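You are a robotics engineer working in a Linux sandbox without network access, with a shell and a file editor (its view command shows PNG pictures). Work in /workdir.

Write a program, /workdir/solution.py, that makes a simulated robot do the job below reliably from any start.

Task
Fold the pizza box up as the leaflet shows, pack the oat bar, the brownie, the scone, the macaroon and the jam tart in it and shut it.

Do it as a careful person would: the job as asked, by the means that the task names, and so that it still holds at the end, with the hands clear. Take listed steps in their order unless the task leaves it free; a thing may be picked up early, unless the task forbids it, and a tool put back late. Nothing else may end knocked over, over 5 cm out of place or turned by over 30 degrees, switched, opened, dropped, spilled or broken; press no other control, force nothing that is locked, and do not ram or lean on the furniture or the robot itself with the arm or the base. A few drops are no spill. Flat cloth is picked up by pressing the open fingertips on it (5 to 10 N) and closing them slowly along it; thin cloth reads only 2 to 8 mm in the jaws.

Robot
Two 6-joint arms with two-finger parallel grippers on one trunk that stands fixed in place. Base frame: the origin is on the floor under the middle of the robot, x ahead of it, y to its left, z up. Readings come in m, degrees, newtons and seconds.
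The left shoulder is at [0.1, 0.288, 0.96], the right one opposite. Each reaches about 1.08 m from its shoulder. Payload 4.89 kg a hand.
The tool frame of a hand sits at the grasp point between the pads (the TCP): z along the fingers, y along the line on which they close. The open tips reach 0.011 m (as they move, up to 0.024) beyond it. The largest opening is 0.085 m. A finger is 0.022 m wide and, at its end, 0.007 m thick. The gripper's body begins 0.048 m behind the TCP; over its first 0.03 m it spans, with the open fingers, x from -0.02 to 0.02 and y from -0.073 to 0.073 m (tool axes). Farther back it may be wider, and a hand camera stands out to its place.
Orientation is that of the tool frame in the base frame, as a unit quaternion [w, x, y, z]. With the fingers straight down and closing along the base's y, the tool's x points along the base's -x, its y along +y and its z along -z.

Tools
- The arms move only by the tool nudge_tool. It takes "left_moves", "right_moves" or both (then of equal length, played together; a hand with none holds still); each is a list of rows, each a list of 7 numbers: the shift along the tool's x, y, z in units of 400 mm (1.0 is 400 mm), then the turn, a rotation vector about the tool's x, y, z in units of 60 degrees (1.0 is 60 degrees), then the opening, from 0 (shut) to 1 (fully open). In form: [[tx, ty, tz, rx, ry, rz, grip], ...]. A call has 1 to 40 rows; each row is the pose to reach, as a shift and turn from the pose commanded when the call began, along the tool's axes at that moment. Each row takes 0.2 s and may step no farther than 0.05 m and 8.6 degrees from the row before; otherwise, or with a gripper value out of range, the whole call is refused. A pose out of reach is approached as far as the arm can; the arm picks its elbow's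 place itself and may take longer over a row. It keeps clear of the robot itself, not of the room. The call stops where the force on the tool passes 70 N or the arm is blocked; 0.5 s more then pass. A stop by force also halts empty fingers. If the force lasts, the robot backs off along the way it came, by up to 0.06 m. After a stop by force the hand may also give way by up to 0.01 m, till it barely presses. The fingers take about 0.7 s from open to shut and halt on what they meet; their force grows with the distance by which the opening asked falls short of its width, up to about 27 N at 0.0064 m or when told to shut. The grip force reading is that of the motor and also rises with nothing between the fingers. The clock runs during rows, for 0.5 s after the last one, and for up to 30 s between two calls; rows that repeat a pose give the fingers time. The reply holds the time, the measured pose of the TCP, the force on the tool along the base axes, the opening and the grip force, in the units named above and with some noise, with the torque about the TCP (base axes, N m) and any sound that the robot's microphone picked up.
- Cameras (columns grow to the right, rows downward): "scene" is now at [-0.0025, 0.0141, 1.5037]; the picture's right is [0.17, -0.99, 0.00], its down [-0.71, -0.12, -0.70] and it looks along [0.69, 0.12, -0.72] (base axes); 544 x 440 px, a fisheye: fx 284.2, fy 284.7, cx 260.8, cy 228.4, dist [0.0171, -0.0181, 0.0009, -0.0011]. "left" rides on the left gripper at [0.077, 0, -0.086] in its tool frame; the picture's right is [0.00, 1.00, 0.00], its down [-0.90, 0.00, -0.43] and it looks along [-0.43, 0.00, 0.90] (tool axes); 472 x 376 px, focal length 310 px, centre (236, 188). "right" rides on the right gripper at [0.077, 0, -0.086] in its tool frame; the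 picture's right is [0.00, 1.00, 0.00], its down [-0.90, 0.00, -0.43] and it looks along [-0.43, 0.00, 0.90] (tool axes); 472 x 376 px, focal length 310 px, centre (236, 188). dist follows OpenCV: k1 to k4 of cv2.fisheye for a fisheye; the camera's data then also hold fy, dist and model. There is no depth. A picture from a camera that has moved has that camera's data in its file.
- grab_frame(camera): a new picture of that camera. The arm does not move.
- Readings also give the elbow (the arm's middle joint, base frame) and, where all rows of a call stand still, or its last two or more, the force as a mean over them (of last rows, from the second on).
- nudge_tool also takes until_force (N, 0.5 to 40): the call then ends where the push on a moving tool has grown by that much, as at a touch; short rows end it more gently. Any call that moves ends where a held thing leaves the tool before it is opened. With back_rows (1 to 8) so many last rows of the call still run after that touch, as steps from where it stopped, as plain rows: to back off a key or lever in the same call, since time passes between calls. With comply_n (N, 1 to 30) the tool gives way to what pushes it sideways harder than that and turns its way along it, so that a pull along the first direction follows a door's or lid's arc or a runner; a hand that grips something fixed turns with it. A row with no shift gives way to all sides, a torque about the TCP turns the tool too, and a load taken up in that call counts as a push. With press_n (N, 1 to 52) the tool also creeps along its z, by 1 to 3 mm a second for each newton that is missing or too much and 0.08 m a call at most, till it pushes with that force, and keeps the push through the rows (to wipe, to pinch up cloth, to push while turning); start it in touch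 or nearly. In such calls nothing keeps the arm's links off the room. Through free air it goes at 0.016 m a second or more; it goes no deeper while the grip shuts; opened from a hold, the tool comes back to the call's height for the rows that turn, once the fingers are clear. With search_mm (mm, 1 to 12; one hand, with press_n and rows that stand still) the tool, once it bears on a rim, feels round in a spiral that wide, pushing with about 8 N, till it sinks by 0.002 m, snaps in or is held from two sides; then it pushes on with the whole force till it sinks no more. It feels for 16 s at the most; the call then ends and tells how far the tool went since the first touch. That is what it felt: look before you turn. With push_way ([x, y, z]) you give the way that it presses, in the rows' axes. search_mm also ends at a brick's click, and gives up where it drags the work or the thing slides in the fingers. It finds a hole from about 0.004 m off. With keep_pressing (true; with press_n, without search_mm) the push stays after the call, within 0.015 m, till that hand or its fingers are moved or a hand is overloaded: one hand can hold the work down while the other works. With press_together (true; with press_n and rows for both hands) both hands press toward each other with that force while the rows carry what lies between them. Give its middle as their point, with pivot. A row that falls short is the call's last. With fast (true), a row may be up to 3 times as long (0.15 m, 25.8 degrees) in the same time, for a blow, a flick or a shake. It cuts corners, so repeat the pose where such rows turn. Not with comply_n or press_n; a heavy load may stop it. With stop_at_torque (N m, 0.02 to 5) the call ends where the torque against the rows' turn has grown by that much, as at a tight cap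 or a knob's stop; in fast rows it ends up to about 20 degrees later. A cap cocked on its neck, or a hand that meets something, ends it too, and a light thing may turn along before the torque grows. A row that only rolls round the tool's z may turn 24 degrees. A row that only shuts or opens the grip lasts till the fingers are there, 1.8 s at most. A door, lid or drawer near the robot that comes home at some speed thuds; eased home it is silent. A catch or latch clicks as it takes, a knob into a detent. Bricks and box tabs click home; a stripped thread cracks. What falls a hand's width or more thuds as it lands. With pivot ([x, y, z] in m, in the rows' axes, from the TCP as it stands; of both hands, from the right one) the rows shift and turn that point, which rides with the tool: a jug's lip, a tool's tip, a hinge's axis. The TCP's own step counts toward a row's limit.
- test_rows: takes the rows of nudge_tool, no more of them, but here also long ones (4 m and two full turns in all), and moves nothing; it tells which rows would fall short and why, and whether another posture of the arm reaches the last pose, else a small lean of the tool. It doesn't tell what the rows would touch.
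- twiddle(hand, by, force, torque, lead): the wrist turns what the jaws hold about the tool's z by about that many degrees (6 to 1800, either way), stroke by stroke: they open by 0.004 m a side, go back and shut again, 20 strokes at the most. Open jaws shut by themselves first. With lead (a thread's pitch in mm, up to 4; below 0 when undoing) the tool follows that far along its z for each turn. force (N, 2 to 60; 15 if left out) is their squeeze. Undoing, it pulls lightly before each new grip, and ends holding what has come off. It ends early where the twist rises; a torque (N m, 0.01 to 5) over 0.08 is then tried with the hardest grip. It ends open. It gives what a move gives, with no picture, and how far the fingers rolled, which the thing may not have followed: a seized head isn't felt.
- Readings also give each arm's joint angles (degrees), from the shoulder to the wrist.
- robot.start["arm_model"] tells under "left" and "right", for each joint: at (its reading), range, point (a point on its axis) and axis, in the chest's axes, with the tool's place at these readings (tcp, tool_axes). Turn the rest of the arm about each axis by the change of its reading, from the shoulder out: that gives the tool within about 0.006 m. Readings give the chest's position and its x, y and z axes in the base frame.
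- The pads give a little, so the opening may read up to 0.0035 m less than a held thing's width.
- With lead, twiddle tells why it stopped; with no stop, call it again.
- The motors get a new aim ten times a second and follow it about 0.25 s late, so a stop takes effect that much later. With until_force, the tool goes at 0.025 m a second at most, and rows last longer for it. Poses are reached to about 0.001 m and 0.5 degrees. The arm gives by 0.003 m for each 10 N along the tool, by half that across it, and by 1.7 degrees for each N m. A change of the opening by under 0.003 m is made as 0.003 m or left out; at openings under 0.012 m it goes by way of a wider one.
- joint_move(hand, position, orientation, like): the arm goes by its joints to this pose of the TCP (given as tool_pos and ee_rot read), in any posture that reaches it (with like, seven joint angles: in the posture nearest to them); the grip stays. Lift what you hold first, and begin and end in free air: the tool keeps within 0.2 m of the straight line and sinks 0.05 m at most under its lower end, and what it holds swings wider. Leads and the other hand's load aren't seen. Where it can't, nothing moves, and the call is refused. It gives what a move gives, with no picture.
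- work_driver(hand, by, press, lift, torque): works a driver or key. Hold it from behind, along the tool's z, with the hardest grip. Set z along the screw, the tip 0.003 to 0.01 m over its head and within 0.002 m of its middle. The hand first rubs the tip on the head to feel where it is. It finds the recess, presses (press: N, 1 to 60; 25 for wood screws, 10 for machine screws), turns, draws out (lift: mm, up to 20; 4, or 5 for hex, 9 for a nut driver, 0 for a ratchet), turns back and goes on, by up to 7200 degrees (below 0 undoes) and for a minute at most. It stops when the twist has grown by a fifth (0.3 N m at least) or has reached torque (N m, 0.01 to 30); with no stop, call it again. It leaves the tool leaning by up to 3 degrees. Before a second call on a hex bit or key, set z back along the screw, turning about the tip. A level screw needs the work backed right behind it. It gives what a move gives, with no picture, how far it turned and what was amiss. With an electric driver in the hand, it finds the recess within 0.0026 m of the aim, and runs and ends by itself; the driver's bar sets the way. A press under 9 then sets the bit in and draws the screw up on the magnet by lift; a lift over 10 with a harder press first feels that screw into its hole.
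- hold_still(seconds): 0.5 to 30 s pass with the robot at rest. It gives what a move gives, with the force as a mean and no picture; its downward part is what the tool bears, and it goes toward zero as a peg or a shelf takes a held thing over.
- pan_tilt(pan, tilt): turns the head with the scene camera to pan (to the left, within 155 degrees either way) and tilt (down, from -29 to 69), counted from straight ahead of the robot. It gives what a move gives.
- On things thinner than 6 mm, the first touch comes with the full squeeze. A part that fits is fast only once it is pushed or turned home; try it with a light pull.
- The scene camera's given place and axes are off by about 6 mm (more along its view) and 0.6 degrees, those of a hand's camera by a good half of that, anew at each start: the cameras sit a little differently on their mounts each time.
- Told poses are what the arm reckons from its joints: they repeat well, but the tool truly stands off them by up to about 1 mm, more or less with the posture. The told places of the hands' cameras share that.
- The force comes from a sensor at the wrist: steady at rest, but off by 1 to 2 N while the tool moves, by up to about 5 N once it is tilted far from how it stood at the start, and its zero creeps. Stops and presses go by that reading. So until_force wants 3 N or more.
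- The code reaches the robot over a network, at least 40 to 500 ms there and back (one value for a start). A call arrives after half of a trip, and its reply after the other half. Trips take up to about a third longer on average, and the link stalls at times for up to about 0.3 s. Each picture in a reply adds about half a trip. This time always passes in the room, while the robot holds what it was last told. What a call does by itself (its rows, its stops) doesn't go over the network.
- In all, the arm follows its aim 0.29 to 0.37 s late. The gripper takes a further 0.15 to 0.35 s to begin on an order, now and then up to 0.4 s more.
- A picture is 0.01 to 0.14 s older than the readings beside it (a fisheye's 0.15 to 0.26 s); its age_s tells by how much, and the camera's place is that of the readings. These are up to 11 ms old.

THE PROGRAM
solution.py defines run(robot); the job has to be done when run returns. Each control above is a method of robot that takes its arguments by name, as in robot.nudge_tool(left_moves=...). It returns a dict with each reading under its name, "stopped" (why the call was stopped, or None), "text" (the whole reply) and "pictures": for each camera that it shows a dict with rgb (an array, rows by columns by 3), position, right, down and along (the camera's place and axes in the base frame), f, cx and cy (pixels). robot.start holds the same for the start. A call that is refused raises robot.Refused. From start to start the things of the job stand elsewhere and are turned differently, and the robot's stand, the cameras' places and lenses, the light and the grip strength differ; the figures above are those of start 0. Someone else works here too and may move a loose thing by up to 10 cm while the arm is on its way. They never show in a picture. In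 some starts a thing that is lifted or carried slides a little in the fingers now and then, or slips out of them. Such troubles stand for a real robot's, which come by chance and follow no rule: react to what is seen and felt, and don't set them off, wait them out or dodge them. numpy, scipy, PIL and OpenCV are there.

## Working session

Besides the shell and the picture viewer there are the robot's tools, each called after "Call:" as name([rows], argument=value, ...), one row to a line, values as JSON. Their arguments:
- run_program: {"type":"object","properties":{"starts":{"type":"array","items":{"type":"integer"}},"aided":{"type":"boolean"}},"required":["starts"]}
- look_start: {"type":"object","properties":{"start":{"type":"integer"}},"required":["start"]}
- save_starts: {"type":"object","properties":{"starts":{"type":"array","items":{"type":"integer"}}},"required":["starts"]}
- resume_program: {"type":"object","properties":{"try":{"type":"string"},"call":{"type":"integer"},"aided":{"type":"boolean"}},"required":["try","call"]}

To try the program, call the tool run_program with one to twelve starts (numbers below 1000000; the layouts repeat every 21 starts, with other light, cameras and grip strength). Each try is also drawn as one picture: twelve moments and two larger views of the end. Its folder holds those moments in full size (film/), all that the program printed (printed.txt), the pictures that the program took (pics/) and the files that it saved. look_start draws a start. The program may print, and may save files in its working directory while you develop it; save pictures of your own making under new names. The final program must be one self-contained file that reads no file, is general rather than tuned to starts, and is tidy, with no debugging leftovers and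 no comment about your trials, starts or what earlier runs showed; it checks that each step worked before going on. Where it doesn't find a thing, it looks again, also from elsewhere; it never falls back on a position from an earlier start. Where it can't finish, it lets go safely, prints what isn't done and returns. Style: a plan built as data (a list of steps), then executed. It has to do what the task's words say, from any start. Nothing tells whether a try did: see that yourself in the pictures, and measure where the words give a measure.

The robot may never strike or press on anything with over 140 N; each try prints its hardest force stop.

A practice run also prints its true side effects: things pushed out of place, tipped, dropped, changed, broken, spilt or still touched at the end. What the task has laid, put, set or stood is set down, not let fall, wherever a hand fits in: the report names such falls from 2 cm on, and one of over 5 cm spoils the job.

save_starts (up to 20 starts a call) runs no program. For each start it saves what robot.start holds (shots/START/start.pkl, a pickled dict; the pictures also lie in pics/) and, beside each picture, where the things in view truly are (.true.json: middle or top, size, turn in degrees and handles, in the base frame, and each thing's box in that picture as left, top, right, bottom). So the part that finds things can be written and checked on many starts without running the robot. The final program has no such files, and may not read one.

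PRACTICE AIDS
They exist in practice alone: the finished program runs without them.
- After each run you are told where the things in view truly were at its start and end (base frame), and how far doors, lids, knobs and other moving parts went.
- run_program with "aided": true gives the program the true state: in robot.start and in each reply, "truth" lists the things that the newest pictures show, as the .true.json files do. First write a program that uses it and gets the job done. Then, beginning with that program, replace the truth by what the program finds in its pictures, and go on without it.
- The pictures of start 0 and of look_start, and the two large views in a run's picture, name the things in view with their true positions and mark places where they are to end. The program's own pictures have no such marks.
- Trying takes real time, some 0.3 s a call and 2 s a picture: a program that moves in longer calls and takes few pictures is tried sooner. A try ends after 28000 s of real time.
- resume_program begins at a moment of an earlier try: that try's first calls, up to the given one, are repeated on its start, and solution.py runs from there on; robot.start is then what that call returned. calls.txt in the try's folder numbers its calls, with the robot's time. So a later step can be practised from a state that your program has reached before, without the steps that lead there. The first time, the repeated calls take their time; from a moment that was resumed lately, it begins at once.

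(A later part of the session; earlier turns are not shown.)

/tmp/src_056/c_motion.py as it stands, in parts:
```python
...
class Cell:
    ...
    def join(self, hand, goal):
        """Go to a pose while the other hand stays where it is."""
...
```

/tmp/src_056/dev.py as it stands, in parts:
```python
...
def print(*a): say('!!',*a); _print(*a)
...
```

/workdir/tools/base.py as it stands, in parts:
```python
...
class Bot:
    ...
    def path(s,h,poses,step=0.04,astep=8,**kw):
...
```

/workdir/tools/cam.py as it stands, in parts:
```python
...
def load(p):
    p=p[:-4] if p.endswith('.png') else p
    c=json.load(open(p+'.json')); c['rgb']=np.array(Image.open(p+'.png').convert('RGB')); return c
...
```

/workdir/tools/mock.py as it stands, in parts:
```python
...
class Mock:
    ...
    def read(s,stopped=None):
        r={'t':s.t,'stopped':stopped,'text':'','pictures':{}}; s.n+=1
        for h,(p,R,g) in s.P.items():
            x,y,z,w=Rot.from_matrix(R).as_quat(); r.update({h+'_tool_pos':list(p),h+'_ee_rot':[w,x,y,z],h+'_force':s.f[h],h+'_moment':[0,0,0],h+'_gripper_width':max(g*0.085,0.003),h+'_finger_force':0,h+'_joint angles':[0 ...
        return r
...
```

View /workdir/runs/056_start371/film.png

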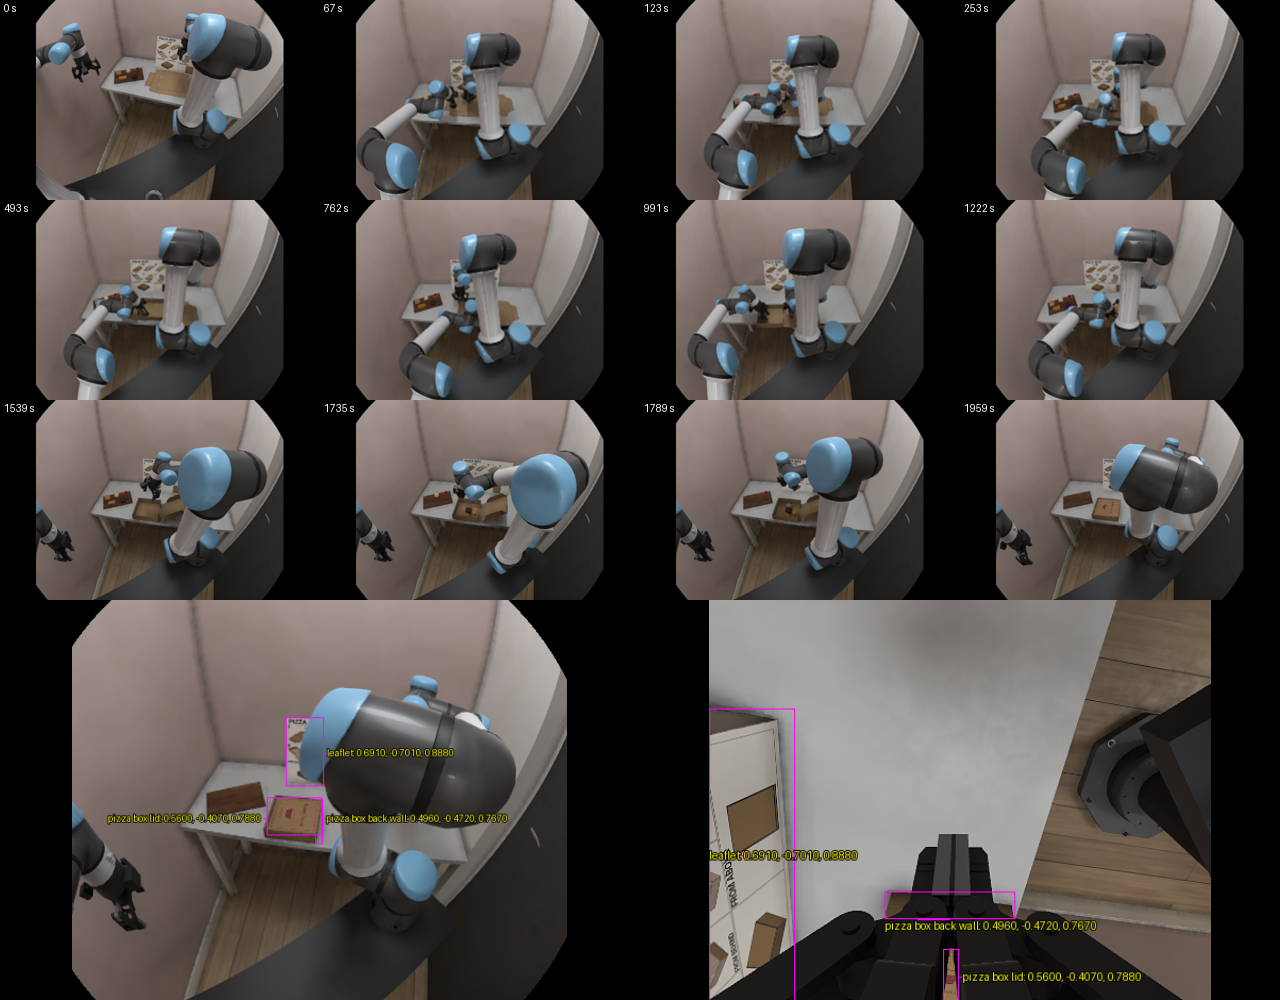

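```bash
cd /workdir && sed -n 262,335p runs/056_start371/trace.txt | cut -c1-230
```

```text
215 570.1 right rise<let_go<hold n2  p[0.4818, -0.4966, 0.8422] F[1.3, -0.5, -2.6] w0.042 g0.1 oF[-0.0, 0.0, -0.0]  
216 573.7 right join<travel<hold<together n14  p[0.4755, -0.5127, 0.853] F[-1.1, 0.5, -0.6] w0.042 g0.0 oF[0.0, 1.0, 0.0]  
217 578.0 right hold<together<raise_front n17 {'until_force': 8} p[0.4755, -0.5125, 0.7723] F[-1.1, 0.6, -0.2] w0.042 g0.2 oF[-0.0, 0.0, -0.0]  
218 580.5 right press<hold<together<raise_front n8 {'press_n': 40, 'keep_pressing': True} p[0.4761, -0.5131, 0.7668] F[-2.3, 4.0, 38.7] w0.0444 g8.8 oF[0.0, 0.0, -0.0]  
219 584.8 left join<travel<look<together n16  p[0.4821, -0.3586, 0.906] F[0.9, -0.3, -2.6] w0.0852 g0.1 oF[-2.0, 4.0, 39.0]  
220 586.1 hold_still wait<_view<look<together<raise_front
221  grab_frame _view<look<together<raise_front
     look 23 left ok moved [ 0.1 -0.2] err [0.8 0.1] -0.1 
222 590.8 left join<travel<together<raise_front n17  p[0.6485, -0.3243, 0.8476] F[0.6, -0.2, -1.6] w0.0 g33.9 oF[-2.0, 4.0, 38.0]  
223 592.5 left raise_front n4  p[0.648, -0.3245, 0.7672] F[1.0, 0.5, -1.3] w0.0 g33.4 oF[-2.0, 3.0, 39.0]  
224 601.4 left raise_front n40  p[0.5367, -0.4373, 0.829] F[3.9, 3.6, 2.2] w0.0 g33.6 oF[-2.0, 3.0, 38.0]  
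225 602.8 left raise_front n3  p[0.5289, -0.4447, 0.8265] F[2.1, 2.0, 2.5] w0.0 g33.4 oF[-2.0, 3.0, 38.0]  
   # front left 4.9
226 605.9 left raise_front n11  p[0.6181, -0.3553, 0.8619] F[0.0, 0.2, -1.8] w0.0 g34.0 oF[-2.0, 3.0, 38.0]  
227 607.0 left rise<raise_front n1  p[0.6178, -0.3554, 0.8623] F[0.0, 0.1, -2.1] w0.0 g33.8 oF[-3.0, 3.0, 38.0]  
== roll the front wall over its ears and lock it
228 609.0 right let_go<hold<together n3  p[0.4752, -0.5126, 0.7878] F[-1.1, 0.4, -0.4] w0.042 g0.1 oF[0.0, 0.0, -2.0] stopped in row 3 (right hand): the held thing left the tool; the commanded pose is now the measured one 
229 610.5 right let_go<hold n3  p[0.4747, -0.5125, 0.8069] F[-1.1, 0.9, -0.9] w0.042 g0.0 oF[1.0, 0.0, -2.0]  
230 611.8 right rise<let_go<hold n2  p[0.4748, -0.5122, 0.842] F[-0.8, 0.2, -0.3] w0.042 g0.0 oF[0.0, 0.0, -2.0]  
231 614.0 right park<make_way<hold<together n7  p[0.3878, -0.61, 1.0398] F[-0.1, 0.4, -0.6] w0.042 g0.0 oF[0.0, 0.0, -1.0]  
232 619.0 left join<travel<hold<together n20  p[0.4741, -0.496, 0.8521] F[0.6, 0.1, -0.3] w0.0432 g0.0 oF[0.0, 1.0, -1.0]  
233 624.1 left hold<together<roll_wall n17 {'until_force': 8} p[0.4742, -0.4958, 0.7718] F[0.8, -0.4, -0.2] w0.0432 g0.1 oF[0.0, 1.0, -1.0]  
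234 626.5 left press<hold<together<roll_wall n8 {'press_n': 40, 'keep_pressing': True} p[0.4735, -0.4962, 0.7666] F[-3.6, 7.5, 39.3] w0.0444 g9.6 oF[0.0, 1.0, -1.0]  
235 636.7 right join<travel<look<together n40  p[0.4871, -0.4676, 0.9887] F[0.4, 0.1, -1.6] w0.0852 g0.0 oF[-4.0, 8.0, 39.0]  
236 638.0 right join<travel<look<together n2  p[0.5124, -0.4259, 0.9448] F[0.9, -0.4, -1.8] w0.0852 g0.0 oF[-4.0, 6.0, 39.0]  
237 639.3 hold_still wait<_view<look<together<roll_wall
238  grab_frame _view<look<together<roll_wall
     true {'fw': 50, 'wt': 14}
     look 24 right ok moved [ 0.3 -1.8] err [ 0.1 -0.7] -0.1 
239 648.7 right join<travel<together<roll_wall n40  p[0.6555, -0.3883, 0.8752] F[-0.4, 1.1, 0.6] w0.0399 g0.0 oF[-3.0, 7.0, 40.0]  
240 650.2 right join<travel<together<roll_wall n3  p[0.6662, -0.3855, 0.8698] F[-0.4, 0.9, 0.8] w0.0399 g0.1 oF[-3.0, 6.0, 39.0]  
241 655.0 right roll_wall n20  p[0.5922, -0.4597, 0.836] F[-0.2, 3.1, 4.6] w0.0405 g0.0 oF[-3.0, 6.0, 39.0]  
242 659.7 right roll_wall n19  p[0.5869, -0.4668, 0.7976] F[6.3, 8.8, 17.3] w0.0456 g9.7 oF[-3.0, 1.0, 38.0]  
243 762.2 right roll_wall n26  p[0.5946, -0.4599, 0.7951] F[-1.2, 0.9, 9.2] w0.0352 g22.4 oF[-1.0, 2.0, 38.0]  
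244 763.9 right roll_wall n4  p[0.5933, -0.4604, 0.7874] F[-7.5, 0.2, 22.6] w0.0348 g19.3 oF[-0.0, 2.0, 38.0]  
245 769.7 right grip<roll_wall n1  p[0.5934, -0.4598, 0.7844] F[-5.0, 0.3, 15.8] w0.0352 g18.4 oF[0.0, 2.0, 38.0]  
   # rolled right 0.04 0.0352 [-5.   0.3 15.8]
246 772.5 right grip<roll_wall n1  p[0.5938, -0.4607, 0.7868] F[0.0, 1.4, 6.8] w0.0393 g1.5 oF[-0.0, 2.0, 38.0]  
247 773.9 right rise<roll_wall n3  p[0.5938, -0.4586, 0.8424] F[0.3, 1.3, 0.6] w0.0348 g0.1 oF[-0.0, 2.0, 38.0]  
!! roll the front wall over its ears and lock it: the inner wall did not roll over
248 775.5 left let_go<withdraw n3  p[0.4743, -0.4956, 0.7734] F[0.1, 0.0, 0.0] w0.0408 g0.0 oF[0.0, 1.0, 1.0] stopped in row 3 (left hand): the held thing left the tool; the commanded pose is now the measured one 
249 776.9 left let_go<withdraw n3  p[0.4743, -0.4965, 0.8068] F[0.2, -0.5, -0.7] w0.0423 g0.1 oF[0.0, 1.0, 1.0]  
250 778.2 left rise<let_go<withdraw n2  p[0.4745, -0.4961, 0.8418] F[-0.2, 0.5, -0.5] w0.0423 g0.0 oF[0.0, 2.0, 1.0]  
251 783.7 left park<find_again n23  p[0.3296, 0.1517, 1.2395] F[-0.6, 0.5, -1.9] w0.0423 g0.1 oF[0.0, 1.0, 1.0]  
252 787.8 right park<find_again n16  p[0.3276, -0.6879, 1.24] F[0.2, 0.8, 0.2] w0.0343 g0.0 oF[-0.0, 0.0, -1.0]  
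253 789.1 pan_tilt head_view<clear_view<find_again
254 790.4 hold_still wait<_view<head_view<clear_view<find_again
255  grab_frame _view<head_view<clear_view<find_again
256 796.1 right clear_view<find_again n18  p[0.426, -0.3204, 1.2393] F[0.1, 0.5, 0.0] w0.0343 g0.0 oF[-0.0, 1.0, 0.0]  
257 797.5 hold_still wait<_view<clear_view<find_again
258  grab_frame _view<clear_view<find_again
   # again 0.099 [ 0.    -0.005  0.   ] 0.0
259 804.7 right join<travel<look<find_again n28  p[0.4819, -0.4883, 0.9615] F[-1.0, 0.7, 0.5] w0.0852 g0.0 oF[-0.0, 1.0, 0.0]  
260 806.1 hold_still wait<_view<look<find_again
261  grab_frame _view<look<find_again
     true {'fw': 52, 'iw': 52}
     look 27 right ok moved [-0.3 -0.1] err [0.8 0.3] -0.0 {'fw': 52, 'wt': 22, 'iw': 44}
262 808.3 right park<make_way<hold<together n3  p[0.4265, -0.5184, 1.0406] F[0.1, 1.0, 0.0] w0.0852 g0.1 oF[-0.0, 0.0, 0.0]  
263 813.8 left join<travel<hold<together n23  p[0.4702, -0.4991, 0.8517] F[0.7, -0.2, -0.7] w0.0423 g0.1 oF[-0.0, 1.0, -0.0]  
264 818.1 left hold<together<roll_wall n17 {'until_force': 8} p[0.4707, -0.4988, 0.7709] F[0.1, -0.3, -0.3] w0.0423 g0.1 oF[-0.0, 1.0, 0.0]  
265 820.5 left press<hold<together<roll_wall n8 {'press_n': 40, 'keep_pressing': True} p[0.4702, -0.4994, 0.7655] F[-3.9, 9.5, 40.4] w0.0449 g8.8 oF[-1.0, 1.0, 0.0]  
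266 823.2 right join<travel<look<together n3  p[0.4694, -0.5033, 0.9615] F[-0.8, 0.5, -0.3] w0.0852 g0.1 oF[-4.0, 9.0, 41.0]  
267 824.5 hold_still wait<_view<look<together<roll_wall
268  grab_frame _view<look<together<roll_wall
     look 28 right ok moved [ 0.  -0.3] err [0.4 0.5] -0.4 
269 832.8 right join<travel<together<roll_wall n35  p[0.6642, -0.3901, 0.868] F[-1.1, 1.3, 1.0] w0.0399 g0.1 oF[-3.0, 7.0, 40.0]  
270 837.7 right roll_wall n20  p[0.5895, -0.4644, 0.8349] F[0.0, 2.4, 2.0] w0.0399 g0.1 oF[-2.0, 5.0, 40.0]  
271 842.4 right roll_wall n19  p[0.5813, -0.4724, 0.7965] F[-5.6, 3.3, 17.5] w0.0423 g6.2 oF[-1.0, 4.0, 40.0]  
272 851.2 right roll_wall n26  p[0.5904, -0.4646, 0.7928] F[-2.2, -4.0, 1.7] w0.0145 g11.2 oF[-2.0, 5.0, 40.0]  
273 853.2 right roll_wall n4  p[0.5908, -0.4636, 0.7817] F[-1.3, 0.5, 1.6] w0.0124 g4.8 oF[-1.0, 5.0, 40.0] stopped in row 4 (right hand): the held thing left the tool; the commanded pose is now the measured one 
274 854.5 right roll_wall n2  p[0.591, -0.4635, 0.7812] F[-2.3, -1.2, 4.6] w0.0121 g3.1 oF[-1.0, 4.0, 40.0]  
275 856.8 right grip<roll_wall n1  p[0.5918, -0.4626, 0.7802] F[0.8, -0.2, 4.4] w0.0092 g34.6 oF[-2.0, 4.0, 40.0]  
   # rolled right 0.04 0.0092 [ 0.8 -0.2  4.4]
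276 858.3 left let_go<click_home<roll_wall n3  p[0.4703, -0.4987, 0.7727] F[1.2, 0.2, -0.7] w0.0423 g0.0 oF[0.0, 1.0, 4.0] stopped in row 3 (left hand): the held thing left the tool; the commanded pose is now the measured one 
```

```bash
cd /workdir && for s in 360:610 368:646 372:540 373:691 413:679 363:507; do n=${s#*:}; echo "=== $s"; sed -n $((n-17)),$((n+12))p runs/056_start${s%:*}/trace.txt | grep -v 'hold_still\|grab_frame' | cut -c1-220; done
```

```text
=== 360:610
   # pack scone right (0, 330, 0, 0, 0, 0) 0.89 [0.0005 0.     0.    ] 0.0
468 1259.7 right move_pastry<pack n1  p[0.8467, -0.1427, 0.8532] F[0.7, -0.2, 0.8] w0.0684 g0.1 oF[-0.0, 1.0, 1.0]  
469 1261.5 right lower<move_pastry<pack n4  p[0.8469, -0.1428, 0.807] F[0.8, -0.2, 0.6] w0.0684 g0.0 oF[-1.0, 1.0, 1.0]  
470 1265.9 right lower<move_pastry<pack n17 {'until_force': 3.5} p[0.8467, -0.143, 0.7725] F[0.6, -0.2, 1.0] w0.0684 g0.1 oF[-1.0, 1.0, 1.0]  
   # down [-0.0004  0.0004 -0.    ] [ 0.6 -0.2  1. ]
471 1268.1 right grip<move_pastry<pack n5  p[0.8466, -0.1431, 0.773] F[0.3, -0.2, 1.2] w0.0496 g0.0 oF[-1.0, 1.0, 1.0] stopped in row 5 (right hand): the held thing left the tool; the commanded pose is now the measured o
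472 1270.1 right grip<move_pastry<pack n5  p[0.8473, -0.1431, 0.7726] F[1.0, -0.1, 1.6] w0.0464 g1.4 oF[-1.0, 1.0, 1.0]  
473 1271.5 right move_pastry<pack n3  p[0.847, -0.1435, 0.8256] F[0.8, -0.1, 0.0] w0.046 g0.1 oF[-1.0, 1.0, 1.0] stopped in row 3 (right hand): the held thing left the tool; the commanded pose is now the measured one 
grip force 0.1
grip force 0.0
grip force 0.0
   # held? 0.17114803
!! pack the scone: the scone is not between the fingers
479 1278.5 right back_out<withdraw n1  p[0.847, -0.1436, 0.8395] F[1.4, 0.0, -0.2] w0.046 g0.1 oF[-1.0, 1.0, 1.0]  
480 1280.6 left park<find_again n6  p[0.3287, 0.1504, 1.2391] F[-1.0, 0.5, 0.2] w0.0852 g0.0 oF[2.0, -0.0, -0.0]  
481 1286.0 right park<find_again n22  p[0.388, -0.6084, 1.24] F[0.9, 0.1, 0.4] w0.046 g0.1 oF[-1.0, 0.0, 1.0]  
482 1287.4 pan_tilt head_view<clear_view<find_again
   # again 0.094 [ 0.    -0.005  0.   ] -4.0
487 1295.5 right join<travel<look<find_again n15  p[0.7203, -0.3259, 0.9513] F[0.1, -0.3, -0.1] w0.0848 g0.0 oF[-1.0, 0.0, 1.0]  
=== 368:646
493 1267.9 left lower<move_pastry<pack n4  p[0.8347, 0.3627, 0.8072] F[-0.1, -0.8, 0.1] w0.0624 g0.0 oF[0.0, 1.0, -0.0]  
494 1272.2 left lower<move_pastry<pack n17 {'until_force': 3.5} p[0.8352, 0.3629, 0.7732] F[-0.5, -1.3, 1.0] w0.0624 g0.0 oF[0.0, 1.0, -0.0]  
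   # down [-0.      0.0005 -0.0001] [-0.5 -1.3  1. ]
495 1274.7 left grip<move_pastry<pack n5  p[0.8352, 0.3629, 0.7734] F[-0.6, -0.9, 0.6] w0.0432 g8.9 oF[1.0, 1.0, -0.0]  
496 1276.2 left move_pastry<pack n3  p[0.835, 0.363, 0.8271] F[-0.1, -1.0, -0.5] w0.0432 g8.8 oF[0.0, 1.0, -0.0]  
grip force 9.2
498 1278.9 left move_pastry<pack n18  p[0.8364, 0.2991, 0.8276] F[0.2, -0.8, -0.3] w0.0401 g0.1 oF[0.0, 1.0, -0.0] stopped in row 5 (left hand): the held thing left the tool; the commanded pose is now the measured one 
grip force 0.1
grip force 0.1
grip force 0.0
   # held? 0.038191125
!! pack the macaroon: the macaroon is not between the fingers
504 1285.2 left back_out<withdraw n1  p[0.8361, 0.2987, 0.8398] F[0.1, -0.6, -0.1] w0.0401 g0.0 oF[0.0, 1.0, -0.0]  
505 1289.6 left park<find_again n17  p[0.4268, 0.3229, 1.2392] F[-0.2, -1.2, 0.4] w0.0401 g0.1 oF[0.0, 1.0, -0.0]  
506 1291.8 right park<find_again n6  p[0.439, -0.4203, 1.2401] F[-0.4, 0.4, -0.2] w0.0852 g0.1 oF[-0.0, -1.0, 0.0]  
507 1293.0 pan_tilt head_view<clear_view<find_again
   # again 0.096 [0.005 0.    0.   ] -4.0
512 1300.2 left join<travel<look<find_again n14  p[0.7199, 0.0873, 0.9506] F[0.1, -0.8, 0.1] w0.0847 g0.0 oF[0.0, 1.0, -0.0]  
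=== 372:540
   # pack brownie left (0, 270, 12, 0, 1, 0) 0.61 [0.     0.0005 0.    ] 2.0
411 1021.0 left move_pastry<pack n1  p[0.8297, 0.4271, 0.8544] F[1.0, -0.3, 0.7] w0.0645 g0.0 oF[0.0, 0.0, -0.0]  
412 1022.6 left lower<move_pastry<pack n4  p[0.8299, 0.4273, 0.8082] F[1.0, -0.1, 0.2] w0.0645 g0.0 oF[0.0, 1.0, -0.0]  
413 1026.8 left lower<move_pastry<pack n17 {'until_force': 3.5} p[0.8301, 0.4273, 0.7745] F[0.7, -0.4, 0.6] w0.0645 g0.1 oF[0.0, 0.0, -0.0]  
   # down [ 0.0004 -0.0003  0.0002] [ 0.7 -0.4  0.6]
414 1029.2 left grip<move_pastry<pack n5  p[0.8301, 0.4273, 0.7745] F[0.5, -0.5, 0.8] w0.0424 g0.0 oF[0.0, 0.0, -0.0]  
415 1030.6 left move_pastry<pack n3  p[0.83, 0.4273, 0.8282] F[1.0, -0.1, 0.3] w0.0424 g0.1 oF[0.0, 1.0, -0.0]  
grip force 0.1
grip force 0.0
grip force 0.0
   # held? 0.08250607
!! pack the brownie: the brownie is not between the fingers
421 1036.5 left back_out<withdraw n1  p[0.8297, 0.4272, 0.8392] F[0.8, 0.0, 0.3] w0.0424 g0.1 oF[0.0, 0.0, -0.0]  
422 1040.8 left park<find_again n17  p[0.4267, 0.3223, 1.2396] F[0.2, 0.4, -0.6] w0.0424 g0.1 oF[0.0, 1.0, -0.0]  
423 1042.8 right park<find_again n6  p[0.4412, -0.4203, 1.2393] F[-0.4, 0.3, -0.6] w0.0853 g0.1 oF[0.0, 0.0, -0.0]  
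424 1043.9 pan_tilt head_view<clear_view<find_again
   # again 0.091 [0.005 0.    0.   ] -4.0
429 1050.6 left join<travel<look<find_again n13  p[0.69, 0.1357, 0.9558] F[-0.2, 0.7, -1.5] w0.0848 g0.1 oF[-0.0, 0.0, -0.0]  
=== 373:691
528 1234.7 right lower<move_pastry<pack n4  p[0.9517, -0.025, 0.8102] F[-0.4, 0.2, 0.5] w0.0672 g0.0 oF[0.0, 0.0, -1.0]  
529 1238.8 right lower<move_pastry<pack n17 {'until_force': 3.5} p[0.9515, -0.0252, 0.7758] F[-0.3, 0.0, 1.0] w0.0672 g0.1 oF[0.0, 0.0, -1.0]  
   # down [-0.0006  0.0005  0.0006] [-0.3  0.   1. ]
530 1241.1 right grip<move_pastry<pack n5  p[0.9515, -0.0253, 0.7763] F[-0.2, -0.5, 2.2] w0.0452 g1.1 oF[0.0, 0.0, -1.0]  
531 1242.4 right move_pastry<pack n3  p[0.9518, -0.0254, 0.8351] F[0.1, -0.3, -0.1] w0.0452 g0.8 oF[0.0, 0.0, -1.0]  
grip force 0.9
533 1245.6 right move_pastry<pack n18  p[0.8625, -0.1106, 0.8354] F[-0.2, -0.1, 0.6] w0.0444 g0.0 oF[0.0, 0.0, -1.0] stopped in row 8 (right hand): the held thing left the tool; the commanded pose is now the measured one
grip force 0.1
grip force 0.0
grip force 0.0
   # held? 0.02283182
!! pack the jam tart: the jam tart is not between the fingers
539 1251.2 right back_out<withdraw n1  p[0.8623, -0.1106, 0.8398] F[-0.2, 0.2, 0.2] w0.0444 g0.1 oF[0.0, 0.0, -0.0]  
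540 1253.2 left park<find_again n6  p[0.3274, 0.1521, 1.2399] F[0.3, 0.3, -0.7] w0.0424 g0.0 oF[-0.0, -0.0, 0.0]  
541 1258.5 right park<find_again n23  p[0.3899, -0.6112, 1.24] F[-0.4, 0.4, 0.6] w0.0444 g0.2 oF[0.0, 0.0, -0.0]  
542 1259.6 pan_tilt head_view<clear_view<find_again
   # again 0.093 [0. 0. 0.] 0.0
547 1266.5 right join<travel<look<find_again n15  p[0.6486, -0.2701, 0.9562] F[-0.1, -0.8, 0.6] w0.0848 g0.1 oF[0.0, 1.0, -0.0]  
=== 413:679
527 1274.1 right lower<move_pastry<pack n4  p[0.8702, -0.2728, 0.8074] F[0.1, -0.7, -0.7] w0.0623 g0.1 oF[-0.0, -1.0, 1.0]  
528 1278.2 right lower<move_pastry<pack n17 {'until_force': 3.5} p[0.8706, -0.273, 0.773] F[0.0, -0.9, -0.1] w0.0623 g0.1 oF[0.0, -1.0, 1.0]  
   # down [ 0.0001 -0.0001  0.0005] [ 0.  -0.9 -0.1]
529 1280.7 right grip<move_pastry<pack n5  p[0.8706, -0.273, 0.7733] F[-0.3, -0.8, 2.5] w0.0433 g8.8 oF[0.0, -1.0, 1.0]  
530 1281.9 right move_pastry<pack n3  p[0.8702, -0.2732, 0.8263] F[0.1, -0.6, -1.8] w0.0433 g9.1 oF[0.0, -1.0, 1.0]  
grip force 8.1
532 1287.1 right move_pastry<pack n18  p[0.6119, -0.4378, 0.8279] F[0.1, 0.1, -1.2] w0.0399 g0.1 oF[0.0, -1.0, 0.0] stopped in row 18 (right hand): the held thing left the tool; the commanded pose is now the measured one
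grip force 0.1
grip force 0.1
grip force 0.0
   # held? 0.259818
!! pack the macaroon: the macaroon is not between the fingers
538 1292.9 right back_out<withdraw n1  p[0.6118, -0.438, 0.8386] F[-0.1, -0.6, -1.5] w0.0399 g0.0 oF[1.0, -2.0, 0.0]  
539 1294.8 left park<find_again n6  p[0.3306, 0.15, 1.2403] F[0.6, -1.8, -1.0] w0.0426 g0.2 oF[-0.0, -1.0, -2.0]  
540 1298.7 right park<find_again n16  p[0.3279, -0.6877, 1.24] F[0.5, -0.5, -1.1] w0.0399 g0.0 oF[0.0, -1.0, 0.0]  
541 1299.7 pan_tilt head_view<clear_view<find_again
544 1305.4 right clear_view<find_again n18  p[0.4257, -0.3205, 1.2393] F[-0.1, -0.1, -0.8] w0.0399 g0.1 oF[1.0, -1.0, 1.0]  
   # again 0.104 [ 0.005 -0.005  0.   ] -4.0
547 1311.4 right join<travel<look<find_again n17  p[0.5174, -0.395, 0.9547] F[-0.6, 0.1, 0.1] w0.0851 g0.0 oF[-0.0, -1.0, 0.0]  
=== 363:507
387 1020.2 pan_tilt head_view<pack
390 1026.8 left join<travel<search_from<seek n20  p[0.8542, 0.4765, 0.9508] F[-0.7, -0.8, -0.7] w0.0848 g0.0 oF[0.0, -0.0, -0.0]  
     true {'bw': 38}
     spot 44 {'jam tart': [0.0, 0.0, 0.0], 'oat bar': [-0.0, 2.0, 0.0], 'brownie': [-1.0, 0.0, 0.0], 'macaroon': [0.0, -0.0, 0.0]} missed ['scone']
393 1034.2 right park<make_way<alone<go_to_pastry n14  p[0.4278, -0.3211, 1.0403] F[1.0, 0.5, -0.2] w0.0851 g0.3 oF[-0.0, -1.0, -1.0]  
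394 1036.0 left join<travel<alone<go_to_pastry n5  p[0.8506, 0.4074, 0.8547] F[-0.7, -0.2, -0.6] w0.0541 g0.1 oF[1.0, 0.0, -0.0]  
   # pack oat bar left (0, 0, 0, 0, 0, 0) 0.92 [ 0.     -0.0015  0.    ] 0.0
397 1038.7 left move_pastry<pack n1  p[0.8506, 0.4076, 0.8546] F[-0.6, -0.1, -0.3] w0.0541 g0.0 oF[1.0, 0.0, -0.0]  
398 1040.4 left lower<move_pastry<pack n4  p[0.8505, 0.4074, 0.8085] F[-0.6, -0.3, -0.2] w0.0541 g0.0 oF[1.0, 0.0, -0.0]  
399 1043.6 left lower<move_pastry<pack n17 {'until_force': 3.5} p[0.8506, 0.4072, 0.79] F[0.0, 0.0, 1.1] w0.0541 g0.1 oF[1.0, 0.0, -1.0] stopped in row 12 (left hand): the force on the tool changed by as much as was aske
   # down [0.0004 0.     0.0152] [0.  0.  1.1]
!! pack the oat bar: the fingers came down on the oat bar
400 1046.6 left back_out<withdraw n11  p[0.8503, 0.4072, 0.8315] F[-0.6, -0.7, -1.1] w0.0541 g0.0 oF[1.0, 0.0, 0.0]  
401 1047.7 left back_out<withdraw n1  p[0.8502, 0.407, 0.8395] F[-0.1, -0.6, -0.9] w0.0541 g0.1 oF[1.0, 0.0, -0.0]  
402 1052.0 left park<find_again n17  p[0.4401, 0.4206, 1.2395] F[-0.6, -0.5, -0.8] w0.0541 g0.1 oF[0.0, 0.0, 0.0]  
403 1054.0 right park<find_again n6  p[0.4273, -0.3201, 1.2397] F[0.8, 0.2, -1.6] w0.0851 g0.1 oF[-0.0, -0.0, -1.0]  
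404 1055.2 pan_tilt head_view<clear_view<find_again
   # again 0.118 [-0.005  0.     0.   ] 0.0
409 1062.8 right join<travel<look<find_again n16  p[0.6343, 0.0884, 0.9516] F[0.9, -0.8, -0.8] w0.0851 g0.0 oF[-0.0, -0.0, -1.0]  
```

```bash
cd /workdir && cat > /tmp/q6.py <<'E'
import pickle,sys,re,glob
sys.path.insert(0,'/workdir')
for r in sorted(sys.argv[1:]):
    L=pickle.load(open(r+'/log.pkl','rb'))
    last={}
    for v in L:
        for k,t in v['truth'].items():
            if 'now' in t: last[k.replace('pizza box ','')]=t['now']
    tr=open(r+'/trace.txt').read().splitlines()
    tops=[l.split()[2:] for l in tr if l.startswith('   # top')]
    rolled=[l.split()[2:5] for l in tr if l.startswith('   # rolled')]
    desc=[re.search(r'F\[.*?\] w\S+ g\S+',l).group(0) for l in tr if ' roll_wall n19 ' in l or ' roll_wall n18 ' in l]
    print(r[-12:],'wt',last.get('wall top'),'iw',last.get('inner wall'),'fw',last.get('front wall'),rolled,desc,'|',' ; '.join(' '.join(t) for t in tops))
E
python3 /tmp/q6.py runs/055_* runs/056_*
```

```text
055_start315 wt 87.9 iw 91.3 fw 89.4 [['left', '0.04', '0.0093']] ['F[-4.4, 1.4, 11.4] w0.0444 g6.4'] | 0 30 0.0039 0.0093 0 ; 0 50 0.001 0.0096 2
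055_start316 wt 84.7 iw 94.5 fw 89.4 [['left', '-0.02', '0.0092']] ['F[1.8, -3.3, 18.8] w0.046 g14.9'] | 0 30 0.0035 0.0092 0 ; 0 50 0.0029 0.0092 0
055_start318 wt 85.4 iw 93.7 fw 89.4 [['right', '0.04', '0.0094']] ['F[-10.2, 3.2, 26.7] w0.0452 g19.5'] | 0 30 0.0027 0.0094 0 ; 0 50 0.0022 0.0094 0
055_start320 wt 88.4 iw 90.8 fw 89.4 [['left', '0.04', '0.0092']] ['F[-10.0, 4.3, 27.5] w0.0449 g18.0'] | 0 30 0.0034 0.0092 0 ; 0 50 0.003 0.0092 0
055_start322 wt 88.2 iw 91.0 fw 89.4 [['left', '-0.02', '0.0093']] ['F[0.4, 2.5, 23.3] w0.0464 g17.4'] | 0 30 0.0035 0.0093 0 ; 0 50 0.0031 0.0093 0
055_start329 wt 15.5 iw 21.6 fw 49.5 [['right', '0.04', '0.0317']] ['F[1.1, 1.9, 10.4] w0.041 g3.3'] | 
055_start331 wt 84.6 iw 94.5 fw 89.4 [['right', '0.04', '0.0092']] ['F[-3.7, 5.2, 17.1] w0.048 g15.1'] | 0 30 0.0022 0.0092 0 ; 0 50 0.0016 0.0092 0
055_start335 wt 84.5 iw 94.7 fw 89.5 [['right', '0.04', '0.0092']] ['F[-7.6, 0.4, 15.3] w0.0508 g11.5'] | 0 30 0.0026 0.0092 0 ; 0 50 0.0001 0.0096 2
055_start339 wt 85.0 iw 94.1 fw 89.4 [['right', '0.04', '0.0092']] ['F[-4.1, 6.0, 19.9] w0.0444 g13.1'] | 0 30 0.0023 0.0092 0 ; 0 50 0.0018 0.0092 0
055_start350 wt None iw None fw None [] [] | 
055_start352 wt 84.9 iw 94.3 fw 89.4 [['right', '0.04', '0.0092']] ['F[-11.1, -1.2, 17.6] w0.048 g13.6'] | 0 30 0.0029 0.0092 0 ; 0 50 0.0003 0.0095 2
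055_start356 wt 85.5 iw 93.7 fw 89.4 [['right', '0.04', '0.0091']] ['F[-10.3, 2.2, 24.0] w0.0467 g19.2'] | 0 30 0.0028 0.0091 0 ; 0 50 0.0023 0.0091 0
056_start360 wt 83.8 iw 95.4 fw 89.5 [['right', '0.04', '0.0092']] ['F[-6.9, 3.6, 21.4] w0.046 g16.1'] | 0 30 0.0034 0.0092 0 ; 0 50 0.0029 0.0092 0
056_start363 wt 84.7 iw 94.5 fw 89.4 [['left', '-0.02', '0.0092']] ['F[1.0, 1.4, 20.2] w0.0455 g14.6'] | 0 30 0.0026 0.0092 0 ; 0 50 0.0019 0.0092 0
056_start365 wt 87.7 iw 91.4 fw 89.4 [['left', '0.04', '0.0092']] ['F[-7.4, 3.6, 19.9] w0.0464 g12.5'] | 0 30 0.0035 0.0092 0 ; 0 50 0.0031 0.0092 0
056_start366 wt 88.3 iw 90.9 fw 89.4 [['left', '-0.02', '0.0093']] ['F[3.4, 1.1, 17.6] w0.0473 g14.2'] | 0 30 0.0043 0.0093 0 ; 0 50 0.0033 0.0093 0
056_start368 wt 88.2 iw 91.0 fw 89.4 [['left', '0.04', '0.0091']] ['F[-7.0, 3.1, 24.2] w0.0449 g16.0'] | 0 30 0.0034 0.0091 0 ; 0 50 0.0033 0.0091 0
056_start369 wt 73.5 iw 105.3 fw 89.7 [['left', '-0.02', '0.0092']] ['F[-0.2, 3.9, 23.6] w0.0475 g19.8'] | 0 30 0.0034 0.0092 0 ; 0 50 -0.0006 0.0092 0 ; 0.125 52 -0.0011 0.0107 0 ; 0.125 15 -0.0009 0.0107 0 ; 0 52 -0.0011 0.0095 0
056_start371 wt 82.2 iw 96.9 fw 89.5 [['right', '0.04', '0.0352'], ['right', '0.04', '0.0092']] ['F[6.3, 8.8, 17.3] w0.0456 g9.7', 'F[-5.6, 3.3, 17.5] w0.0423 g6.2'] | 0 30 0.0035 0.0092 0 ; 0 50 0.0029 0.0092 0
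056_start372 wt 88.0 iw 91.1 fw 89.4 [['left', '0.04', '0.0092']] ['F[-8.8, 4.9, 26.0] w0.0443 g16.0'] | 0 30 0.0039 0.0092 0 ; 0 50 0.0036 0.0092 0
056_start373 wt 84.7 iw 94.4 fw 89.4 [['right', '0.04', '0.0092']] ['F[-4.8, 3.5, 19.5] w0.0468 g14.6'] | 0 30 0.0027 0.0092 0 ; 0 50 0.0 0.0096 2
056_start377 wt 84.5 iw 94.7 fw 89.5 [['right', '0.04', '0.0091']] ['F[-5.8, 4.2, 17.4] w0.048 g12.6'] | 0 30 0.0021 0.0091 0 ; 0 50 -0.0003 0.0091 2
056_start392 wt 84.5 iw 94.7 fw 89.5 [['right', '0.04', '0.0092']] ['F[-4.1, 6.6, 23.1] w0.0455 g16.5'] | 0 30 0.0035 0.0092 0 ; 0 50 0.003 0.0092 0
056_start413 wt 84.2 iw 94.9 fw 89.5 [['right', '0.04', '0.0091']] ['F[-3.2, 5.3, 22.9] w0.0452 g14.7'] | 0 30 0.0042 0.0091 0 ; 0 50 0.0039 0.0091 0
```

```bash
cd /workdir && ls view start0/pics shots/0 shots/0/pics 2>/dev/null | head -60; ls runs/056_start369 runs/056_start369/pics | head -20; cat shots/0/pics/000_scene.true.json | python3 -c "
import json,sys
d=json.load(sys.stdin)
for t in (d if isinstance(d,list) else d.get('things',d)): print(json.dumps(t)[:420])
" | head -30
```

```text
shots/0:
pics
start.pkl

shots/0/pics:
000_left.json
000_left.png
000_left.true.json
000_right.json
000_right.png
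000_right.true.json
000_scene.json
000_scene.png
000_scene.true.json

start0/pics:
000_left.json
000_left.png
000_right.json
000_right.png
000_scene.json
000_scene.png

view:
a.png
ang.png
b.png
c.png
runs/056_start369:
calls.txt
film
film.png
log.pkl
pics
printed.txt
snaps.pkl
solution.py
trace.txt

runs/056_start369/pics:
000_left.json
000_left.png
000_right.json
000_right.png
000_scene.json
000_scene.png
006_scene.json
006_scene.png
{"name": "pizza box", "centre": [0.757, 0.064, 0.741], "size": [0.183, 0.193, 0.003], "yaw": -173.0, "tilt": 0, "foot_top_z": [0.74, 0.743], "box": [254, 206, 307, 241]}
{"name": "oat bar", "centre": [0.97, 0.447, 0.76], "size": [0.066, 0.036, 0.02], "yaw": -38.0, "tilt": 0, "foot_top_z": [0.75, 0.77], "box": [194, 172, 210, 184]}
{"name": "pizza box inside", "top": [0.757, 0.063, 0.743], "size": [0.156, 0.156], "yaw": -173.0}
{"name": "brownie", "centre": [0.887, 0.503, 0.762], "size": [0.046, 0.046, 0.024], "yaw": -118.0, "tilt": 0, "foot_top_z": [0.75, 0.774], "box": [176, 181, 191, 193]}
{"name": "scone", "centre": [0.955, 0.357, 0.763], "size": [0.05, 0.051, 0.025], "yaw": -104.0, "tilt": 0, "foot_top_z": [0.75, 0.775], "box": [213, 176, 225, 186]}
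{"name": "macaroon", "centre": [0.88, 0.403, 0.763], "size": [0.044, 0.044, 0.026], "yaw": 146.0, "tilt": 0, "foot_top_z": [0.75, 0.776], "box": [199, 186, 210, 195]}
{"name": "jam tart", "centre": [0.809, 0.454, 0.76], "size": [0.049, 0.049, 0.02], "yaw": 146.0, "tilt": 0, "foot_top_z": [0.75, 0.769], "box": [181, 195, 193, 206]}
{"name": "pizza box right side", "centre": [0.641, 0.049, 0.741], "moves": "turns", "axis": [-0.13, 0.99, 0.0], "pivot": [0.666, 0.052, 0.741], "now": 0.0, "shut_open": [90.0, 0.0], "box": [254, 240, 309, 253]}
{"name": "pizza box right back ear", "centre": [0.657, -0.071, 0.741], "handles": [[0.664, -0.092, 0.741]], "moves": "turns", "axis": [-0.99, -0.13, 0.0], "pivot": [0.653, -0.043, 0.741], "now": 0.0, "shut_open": [90.0, 0.0], "box": [307, 243, 324, 253]}
{"name": "pizza box right front ear", "centre": [0.626, 0.17, 0.741], "handles": [[0.627, 0.194, 0.741]], "moves": "turns", "axis": [0.99, 0.13, 0.0], "pivot": [0.629, 0.141, 0.741], "now": -0.0, "shut_open": [90.0, 0.0], "box": [237, 240, 254, 252]}
{"name": "pizza box back wall", "centre": [0.773, -0.057, 0.741], "moves": "turns", "axis": [-0.99, -0.13, 0.0], "pivot": [0.77, -0.032, 0.741], "now": -0.0, "shut_open": [90.0, 0.0], "box": [305, 208, 321, 243]}
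{"name": "pizza box right lid wing", "centre": [0.683, -0.189, 0.741], "handles": [[0.67, -0.202, 0.741]], "moves": "turns", "axis": [-0.13, 0.99, 0.0], "pivot": [0.702, -0.183, 0.741], "now": 0.0, "shut_open": [90.0, 0.0], "box": [323, 241, 367, 251]}
{"name": "pizza box front wall", "centre": [0.741, 0.185, 0.741], "moves": "turns", "axis": [0.99, 0.13, 0.0], "pivot": [0.745, 0.16, 0.741], "now": -0.0, "shut_open": [90.0, 0.0], "box": [240, 206, 256, 241]}
{"name": "pizza box wall top", "centre": [0.738, 0.213, 0.741], "moves": "turns", "axis": [0.99, 0.13, 0.0], "pivot": [0.738, 0.21, 0.741], "now": -0.0, "shut_open": [90.0, 0.0], "box": [239, 206, 244, 240]}
{"name": "pizza box lid", "centre": [0.788, -0.172, 0.741], "moves": "turns", "axis": [-0.99, -0.13, 0.0], "pivot": [0.776, -0.081, 0.741], "now": 0.0, "shut_open": [90.0, 0.0], "box": [316, 208, 369, 243]}
{"name": "pizza box inner wall", "centre": [0.734, 0.241, 0.741], "handles": [[0.732, 0.257, 0.741]], "moves": "turns", "axis": [0.99, 0.13, 0.0], "pivot": [0.737, 0.216, 0.741], "now": 0.0, "shut_open": [90.0, 0.0], "box": [225, 206, 243, 240]}
```

```bash
cd /workdir && grep -n 'click_home\|# top\|# rolled\|roll_wall' runs/056_start369/trace.txt | cut -c1-250; echo; grep -n 'click_home\|# top\|# rolled' runs/056_start366/trace.txt | cut -c1-250; grep -n "true.*wt" runs/056_start369/trace.txt
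```

```text
238:191 489.0 hold_still wait<_view<look<together<roll_wall
239:192  grab_frame _view<look<together<roll_wall
242:193 494.2 left join<travel<together<roll_wall n22  p[0.6165, 0.2177, 0.869] F[0.3, 0.4, 0.1] w0.04 g0.1 oF[-3.0, -3.0, 40.0]  
243:194 498.9 left roll_wall n20  p[0.6165, 0.1127, 0.8353] F[0.7, 2.7, 1.2] w0.0405 g0.1 oF[-3.0, -2.0, 40.0]  
244:195 503.3 left roll_wall n19  p[0.6182, 0.1011, 0.802] F[-0.2, 3.9, 23.6] w0.0475 g19.8 oF[-2.0, -3.0, 39.0]  
245:196 512.0 left roll_wall n26  p[0.6163, 0.1142, 0.7972] F[-3.1, 2.8, 12.0] w0.014 g7.8 oF[-3.0, -2.0, 39.0]  
246:197 513.5 left roll_wall n4  p[0.6166, 0.1145, 0.7841] F[0.3, 3.2, 10.7] w0.014 g6.7 oF[-3.0, -2.0, 40.0]  
247:198 515.3 left grip<roll_wall n1  p[0.6168, 0.1164, 0.7814] F[-0.6, 9.1, 6.8] w0.0092 g25.9 oF[-3.0, -3.0, 39.0]  
248:   # rolled left -0.02 0.0092 [-0.6  9.1  6.8]
249:199 517.0 right let_go<click_home<roll_wall n3  p[0.6382, -0.0039, 0.7826] F[0.5, -0.6, -1.1] w0.042 g0.0 oF[0.0, 1.0, 0.0] stopped in row 3 (right hand): the held thing left the tool; the commanded pose is now the measured one 
250:200 518.2 right let_go<click_home n3  p[0.6384, -0.0037, 0.8061] F[0.7, -0.5, -0.6] w0.042 g0.0 oF[0.0, 1.0, -0.0]  
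251:201 519.3 right rise<let_go<click_home n2  p[0.6386, -0.0037, 0.8418] F[0.6, -0.3, -0.8] w0.042 g0.0 oF[0.0, 1.0, -1.0]  
252:202 522.4 right join<click_home<roll_wall n12  p[0.7055, 0.1104, 0.8661] F[0.3, -0.7, 0.3] w0.0 g23.2 oF[0.0, 1.0, -1.0]  
253:203 523.6 right click_home<roll_wall n3  p[0.7065, 0.1104, 0.8248] F[0.6, -0.5, -0.3] w0.0 g23.5 oF[-1.0, 1.0, 0.0]  
254:204 525.8 left grip<click_home<roll_wall n3  p[0.6159, 0.1141, 0.7816] F[0.4, 1.1, -0.4] w0.0092 g26.0 oF[1.0, -0.0, -0.0]  
255:205 528.0 right press<click_home<roll_wall n8 {'press_n': 30, 'keep_pressing': True} p[0.7065, 0.1112, 0.8201] F[-6.5, -2.1, 29.6] w0.0 g23.2 oF[3.0, 2.0, -2.0]  
256:   # top 0 30 0.0034 0.0092 0
257:206 529.3 left grip<click_home<roll_wall n3  p[0.6161, 0.1142, 0.7816] F[3.2, 1.5, -1.9] w0.0092 g26.3 oF[-4.0, -2.0, 30.0]  
258:207 531.5 right press<click_home<roll_wall n8 {'press_n': 50, 'keep_pressing': True} p[0.708, 0.1149, 0.8161] F[-4.6, 6.9, 50.2] w0.0 g23.4 oF[5.0, 0.0, -3.0]  
259:   # top 0 50 -0.0006 0.0092 0
260:208 533.8 left grip<click_home<roll_wall n3  p[0.6165, 0.1135, 0.7809] F[-0.2, -0.5, -1.2] w0.0107 g1.3 oF[-4.0, 8.0, 49.0]  
261:209 536.1 right press<click_home<roll_wall n8 {'press_n': 52, 'keep_pressing': True} p[0.7081, 0.1156, 0.8156] F[-4.8, 6.7, 51.5] w0.0 g23.2 oF[1.0, -1.0, -1.0]  
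262:   # top 0.125 52 -0.0011 0.0107 0
263:210 537.3 left grip<click_home<roll_wall n3  p[0.6167, 0.1134, 0.7811] F[0.9, -0.6, -1.2] w0.0107 g0.9 oF[-4.0, 7.0, 52.0]  
264:211 539.6 right press<click_home<roll_wall n8 {'press_n': 15, 'keep_pressing': True} p[0.7082, 0.1141, 0.8158] F[4.7, 7.2, 15.2] w0.0 g23.3 oF[-1.0, -2.0, 0.0]  
265:   # top 0.125 15 -0.0009 0.0107 0
266:212 541.3 left grip<click_home<roll_wall n3  p[0.6167, 0.1132, 0.781] F[-1.7, -2.2, -0.2] w0.0095 g28.3 oF[4.0, 7.0, 16.0]  
267:213 543.5 right press<click_home<roll_wall n8 {'press_n': 52, 'keep_pressing': True} p[0.7082, 0.1143, 0.8156] F[-5.2, 2.7, 52.2] w0.0 g23.3 oF[1.0, -2.0, -0.0]  
268:   # top 0 52 -0.0011 0.0095 0
269:214 545.4 left grip<click_home<roll_wall n3  p[0.6162, 0.1136, 0.7808] F[0.5, -1.1, -0.9] w0.0105 g1.3 oF[-4.0, 6.0, 49.0]  ['heard: click, click']
270:215 546.9 right click_home<roll_wall n4  p[0.7059, 0.1105, 0.8368] F[0.2, -0.9, -0.7] w0.0 g23.1 oF[-0.0, 2.0, 0.0]  
271:216 548.1 left grip<roll_wall n1  p[0.6171, 0.1142, 0.7804] F[0.4, 1.1, -0.4] w0.034 g0.1 oF[0.0, -1.0, -0.0]  
272:217 549.6 left rise<roll_wall n3  p[0.6157, 0.1142, 0.8453] F[0.0, 1.4, -0.4] w0.034 g0.1 oF[1.0, -1.0, -0.0]  

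279:   # rolled left -0.02 0.0093 [ 0.4 -0.9  1.4]
280:226 615.8 right let_go<click_home<roll_wall n3  p[0.6904, -0.0411, 0.7819] F[0.8, -0.3, -1.9] w0.042 g0.1 oF[0.0, -0.0, 3.0] stopped in row 3 (right hand): the held thing left the tool; the commanded pose is now the measured one 
281:227 617.4 right let_go<click_home n3  p[0.6901, -0.0412, 0.8062] F[0.4, 0.4, -2.6] w0.042 g0.1 oF[1.0, -0.0, -1.0]  
282:228 618.8 right rise<let_go<click_home n2  p[0.6906, -0.0411, 0.8414] F[0.6, -0.1, -1.7] w0.042 g0.1 oF[1.0, 0.0, -1.0]  
283:229 622.5 right join<click_home<roll_wall n13  p[0.7557, 0.077, 0.8667] F[-0.5, -0.7, 0.6] w0.0 g26.0 oF[1.0, -0.0, -0.0]  
284:230 624.0 right click_home<roll_wall n3  p[0.7553, 0.0774, 0.8243] F[0.2, -0.5, 0.1] w0.0 g27.1 oF[1.0, -0.0, 0.0]  
285:231 626.5 left grip<click_home<roll_wall n3  p[0.6633, 0.0837, 0.7796] F[0.8, -0.9, -0.7] w0.0093 g32.6 oF[0.0, -1.0, 0.0]  
286:232 629.1 right press<click_home<roll_wall n8 {'press_n': 30, 'keep_pressing': True} p[0.7558, 0.0777, 0.8209] F[-7.8, -2.1, 31.2] w0.0 g22.9 oF[3.0, 1.0, -4.0]  
287:   # top 0 30 0.0043 0.0093 0
288:233 630.7 left grip<click_home<roll_wall n3  p[0.6635, 0.0837, 0.7792] F[4.1, 0.7, -3.8] w0.0093 g32.8 oF[-7.0, -2.0, 31.0]  
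289:234 633.3 right press<click_home<roll_wall n8 {'press_n': 50, 'keep_pressing': True} p[0.7564, 0.078, 0.8199] F[-12.2, -4.8, 51.7] w0.0 g23.2 oF[6.0, 1.0, -5.0]  
290:   # top 0 50 0.0033 0.0093 0
291:235 636.2 left grip<click_home<roll_wall n3  p[0.664, 0.0837, 0.7792] F[0.7, 0.9, 0.2] w0.0104 g0.7 oF[-8.0, -4.0, 48.0]  ['heard: click, click']
292:236 638.0 right click_home<roll_wall n4  p[0.7554, 0.0774, 0.8419] F[0.0, 0.1, -0.1] w0.0 g26.0 oF[0.0, -1.0, -0.0]  
278:     true {'fw': 90, 'wt': 78, 'iw': 101, 'ns': 89, 'nfe': 90, 'fs': 89, 'ffe': 90}
292:     true {'wt': 76, 'iw': 103}
468:     true {'wt': 74, 'iw': 105, 'bw': 38}
```

```bash
cd /workdir && ls -la view pics | head -30; ls runs | head -70 | tr '\n' ' '; grep -l leaflet -r tools | head
```

```text
pics:
total 8
drwxr-xr-x  2 agent agent 4096 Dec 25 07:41 .
drwxr-xr-x 10 agent agent 4096 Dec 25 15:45 ..

view:
total 6472
drwxr-xr-x  2 agent agent    4096 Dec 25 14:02 .
drwxr-xr-x 10 agent agent    4096 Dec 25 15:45 ..
-rw-r--r--  1 agent agent 1388799 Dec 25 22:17 a.png
-rw-r--r--  1 agent agent 1819886 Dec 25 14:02 ang.png
-rw-r--r--  1 agent agent  738804 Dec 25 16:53 b.png
-rw-r--r--  1 agent agent 2659257 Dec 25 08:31 c.png
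002_start1 004_start10 005_start18 006_start10 007_start10 008_start10 009_start10 010_start10 011_start10 012_start10 013_start10 014_start10 015_start10 016_start10 017_start10 018_start10 019_start10 020_start10 021_start10 022_start10 023_start10 024_start10 025_start10 026_start10 027_start10 028_start10 029_start10 030_start10 031_start10 032_start10 033_start10 034_start0 034_start10 034_start20 035_start20 036_start20 037_start20 038_start10 039_start10 040_start10 041_start14 042_start10 042_start20 043_start31 044_start20 045_start20 046_start20 047_start2 047_start3 047_start4 047_start5 047_start6 048_start5 049_start5 050_start14 050_start5 051_start105 051_start106 051_start108 051_start110 051_start111 051_start112 051_start113 051_start114 051_start116 051_start119 051_start121 051_start125 052_start0 052_start1 tools/s1.py
tools/v1.py
```

```bash
cd /workdir && cat > /tmp/leaf.py <<'E'
import pickle,sys,glob,numpy as np,cv2
sys.path.insert(0,'/workdir')
best=[]
for r in sorted(glob.glob('runs/056_*')):
    L=pickle.load(open(r+'/log.pkl','rb'))
    for i,v in enumerate(L):
        t=v['truth'].get('leaflet')
        if t and 'box' in t and v['camera']!='scene':
            l,tp,rr,b=t['box']; best.append(((rr-l)*(b-tp),r,i))
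best.sort(reverse=True); print(best[:8])
ims=[]
for _,r,i in best[:4]:
    ims.append(np.asarray(pickle.load(open(r+'/log.pkl','rb'))[i]['picture']['rgb']))
im=np.vstack([np.hstack(ims[:2]),np.hstack(ims[2:4])])
cv2.imwrite('view/a.png',cv2.resize(im[...,::-1],None,fx=1.4,fy=1.4))
E
python3 /tmp/leaf.py; ls runs/002_start1/pics runs/004_start10/pics | head -40
```

```text
[]
runs/002_start1/pics:
000_left.json
000_left.png
000_right.json
000_right.png
000_scene.json
000_scene.png

runs/004_start10/pics:
000_left.json
000_left.png
000_right.json
000_right.png
000_scene.json
000_scene.png
002_right.json
002_right.png
005_right.json
005_right.png
007_right.json
007_right.png
010_right.json
010_right.png
012_right.json
012_right.png
016_right.json
016_right.png
018_right.json
018_right.png
021_right.json
021_right.png
023_right.json
023_right.pngTraceback (most recent call last):
  File "/tmp/leaf.py", line 14, in <module>
    im=np.vstack([np.hstack(ims[:2]),np.hstack(ims[2:4])])
                  ~~~~~~~~~^^^^^^^^^
    return _nx.concatenate(arrs, 1, dtype=dtype, casting=casting)
           ~~~~~~~~~~~~~~~^^^^^^^^^^^^^^^^^^^^^^^^^^^^^^^^^^^^^^^
ValueError: need at least one array to concatenate
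```

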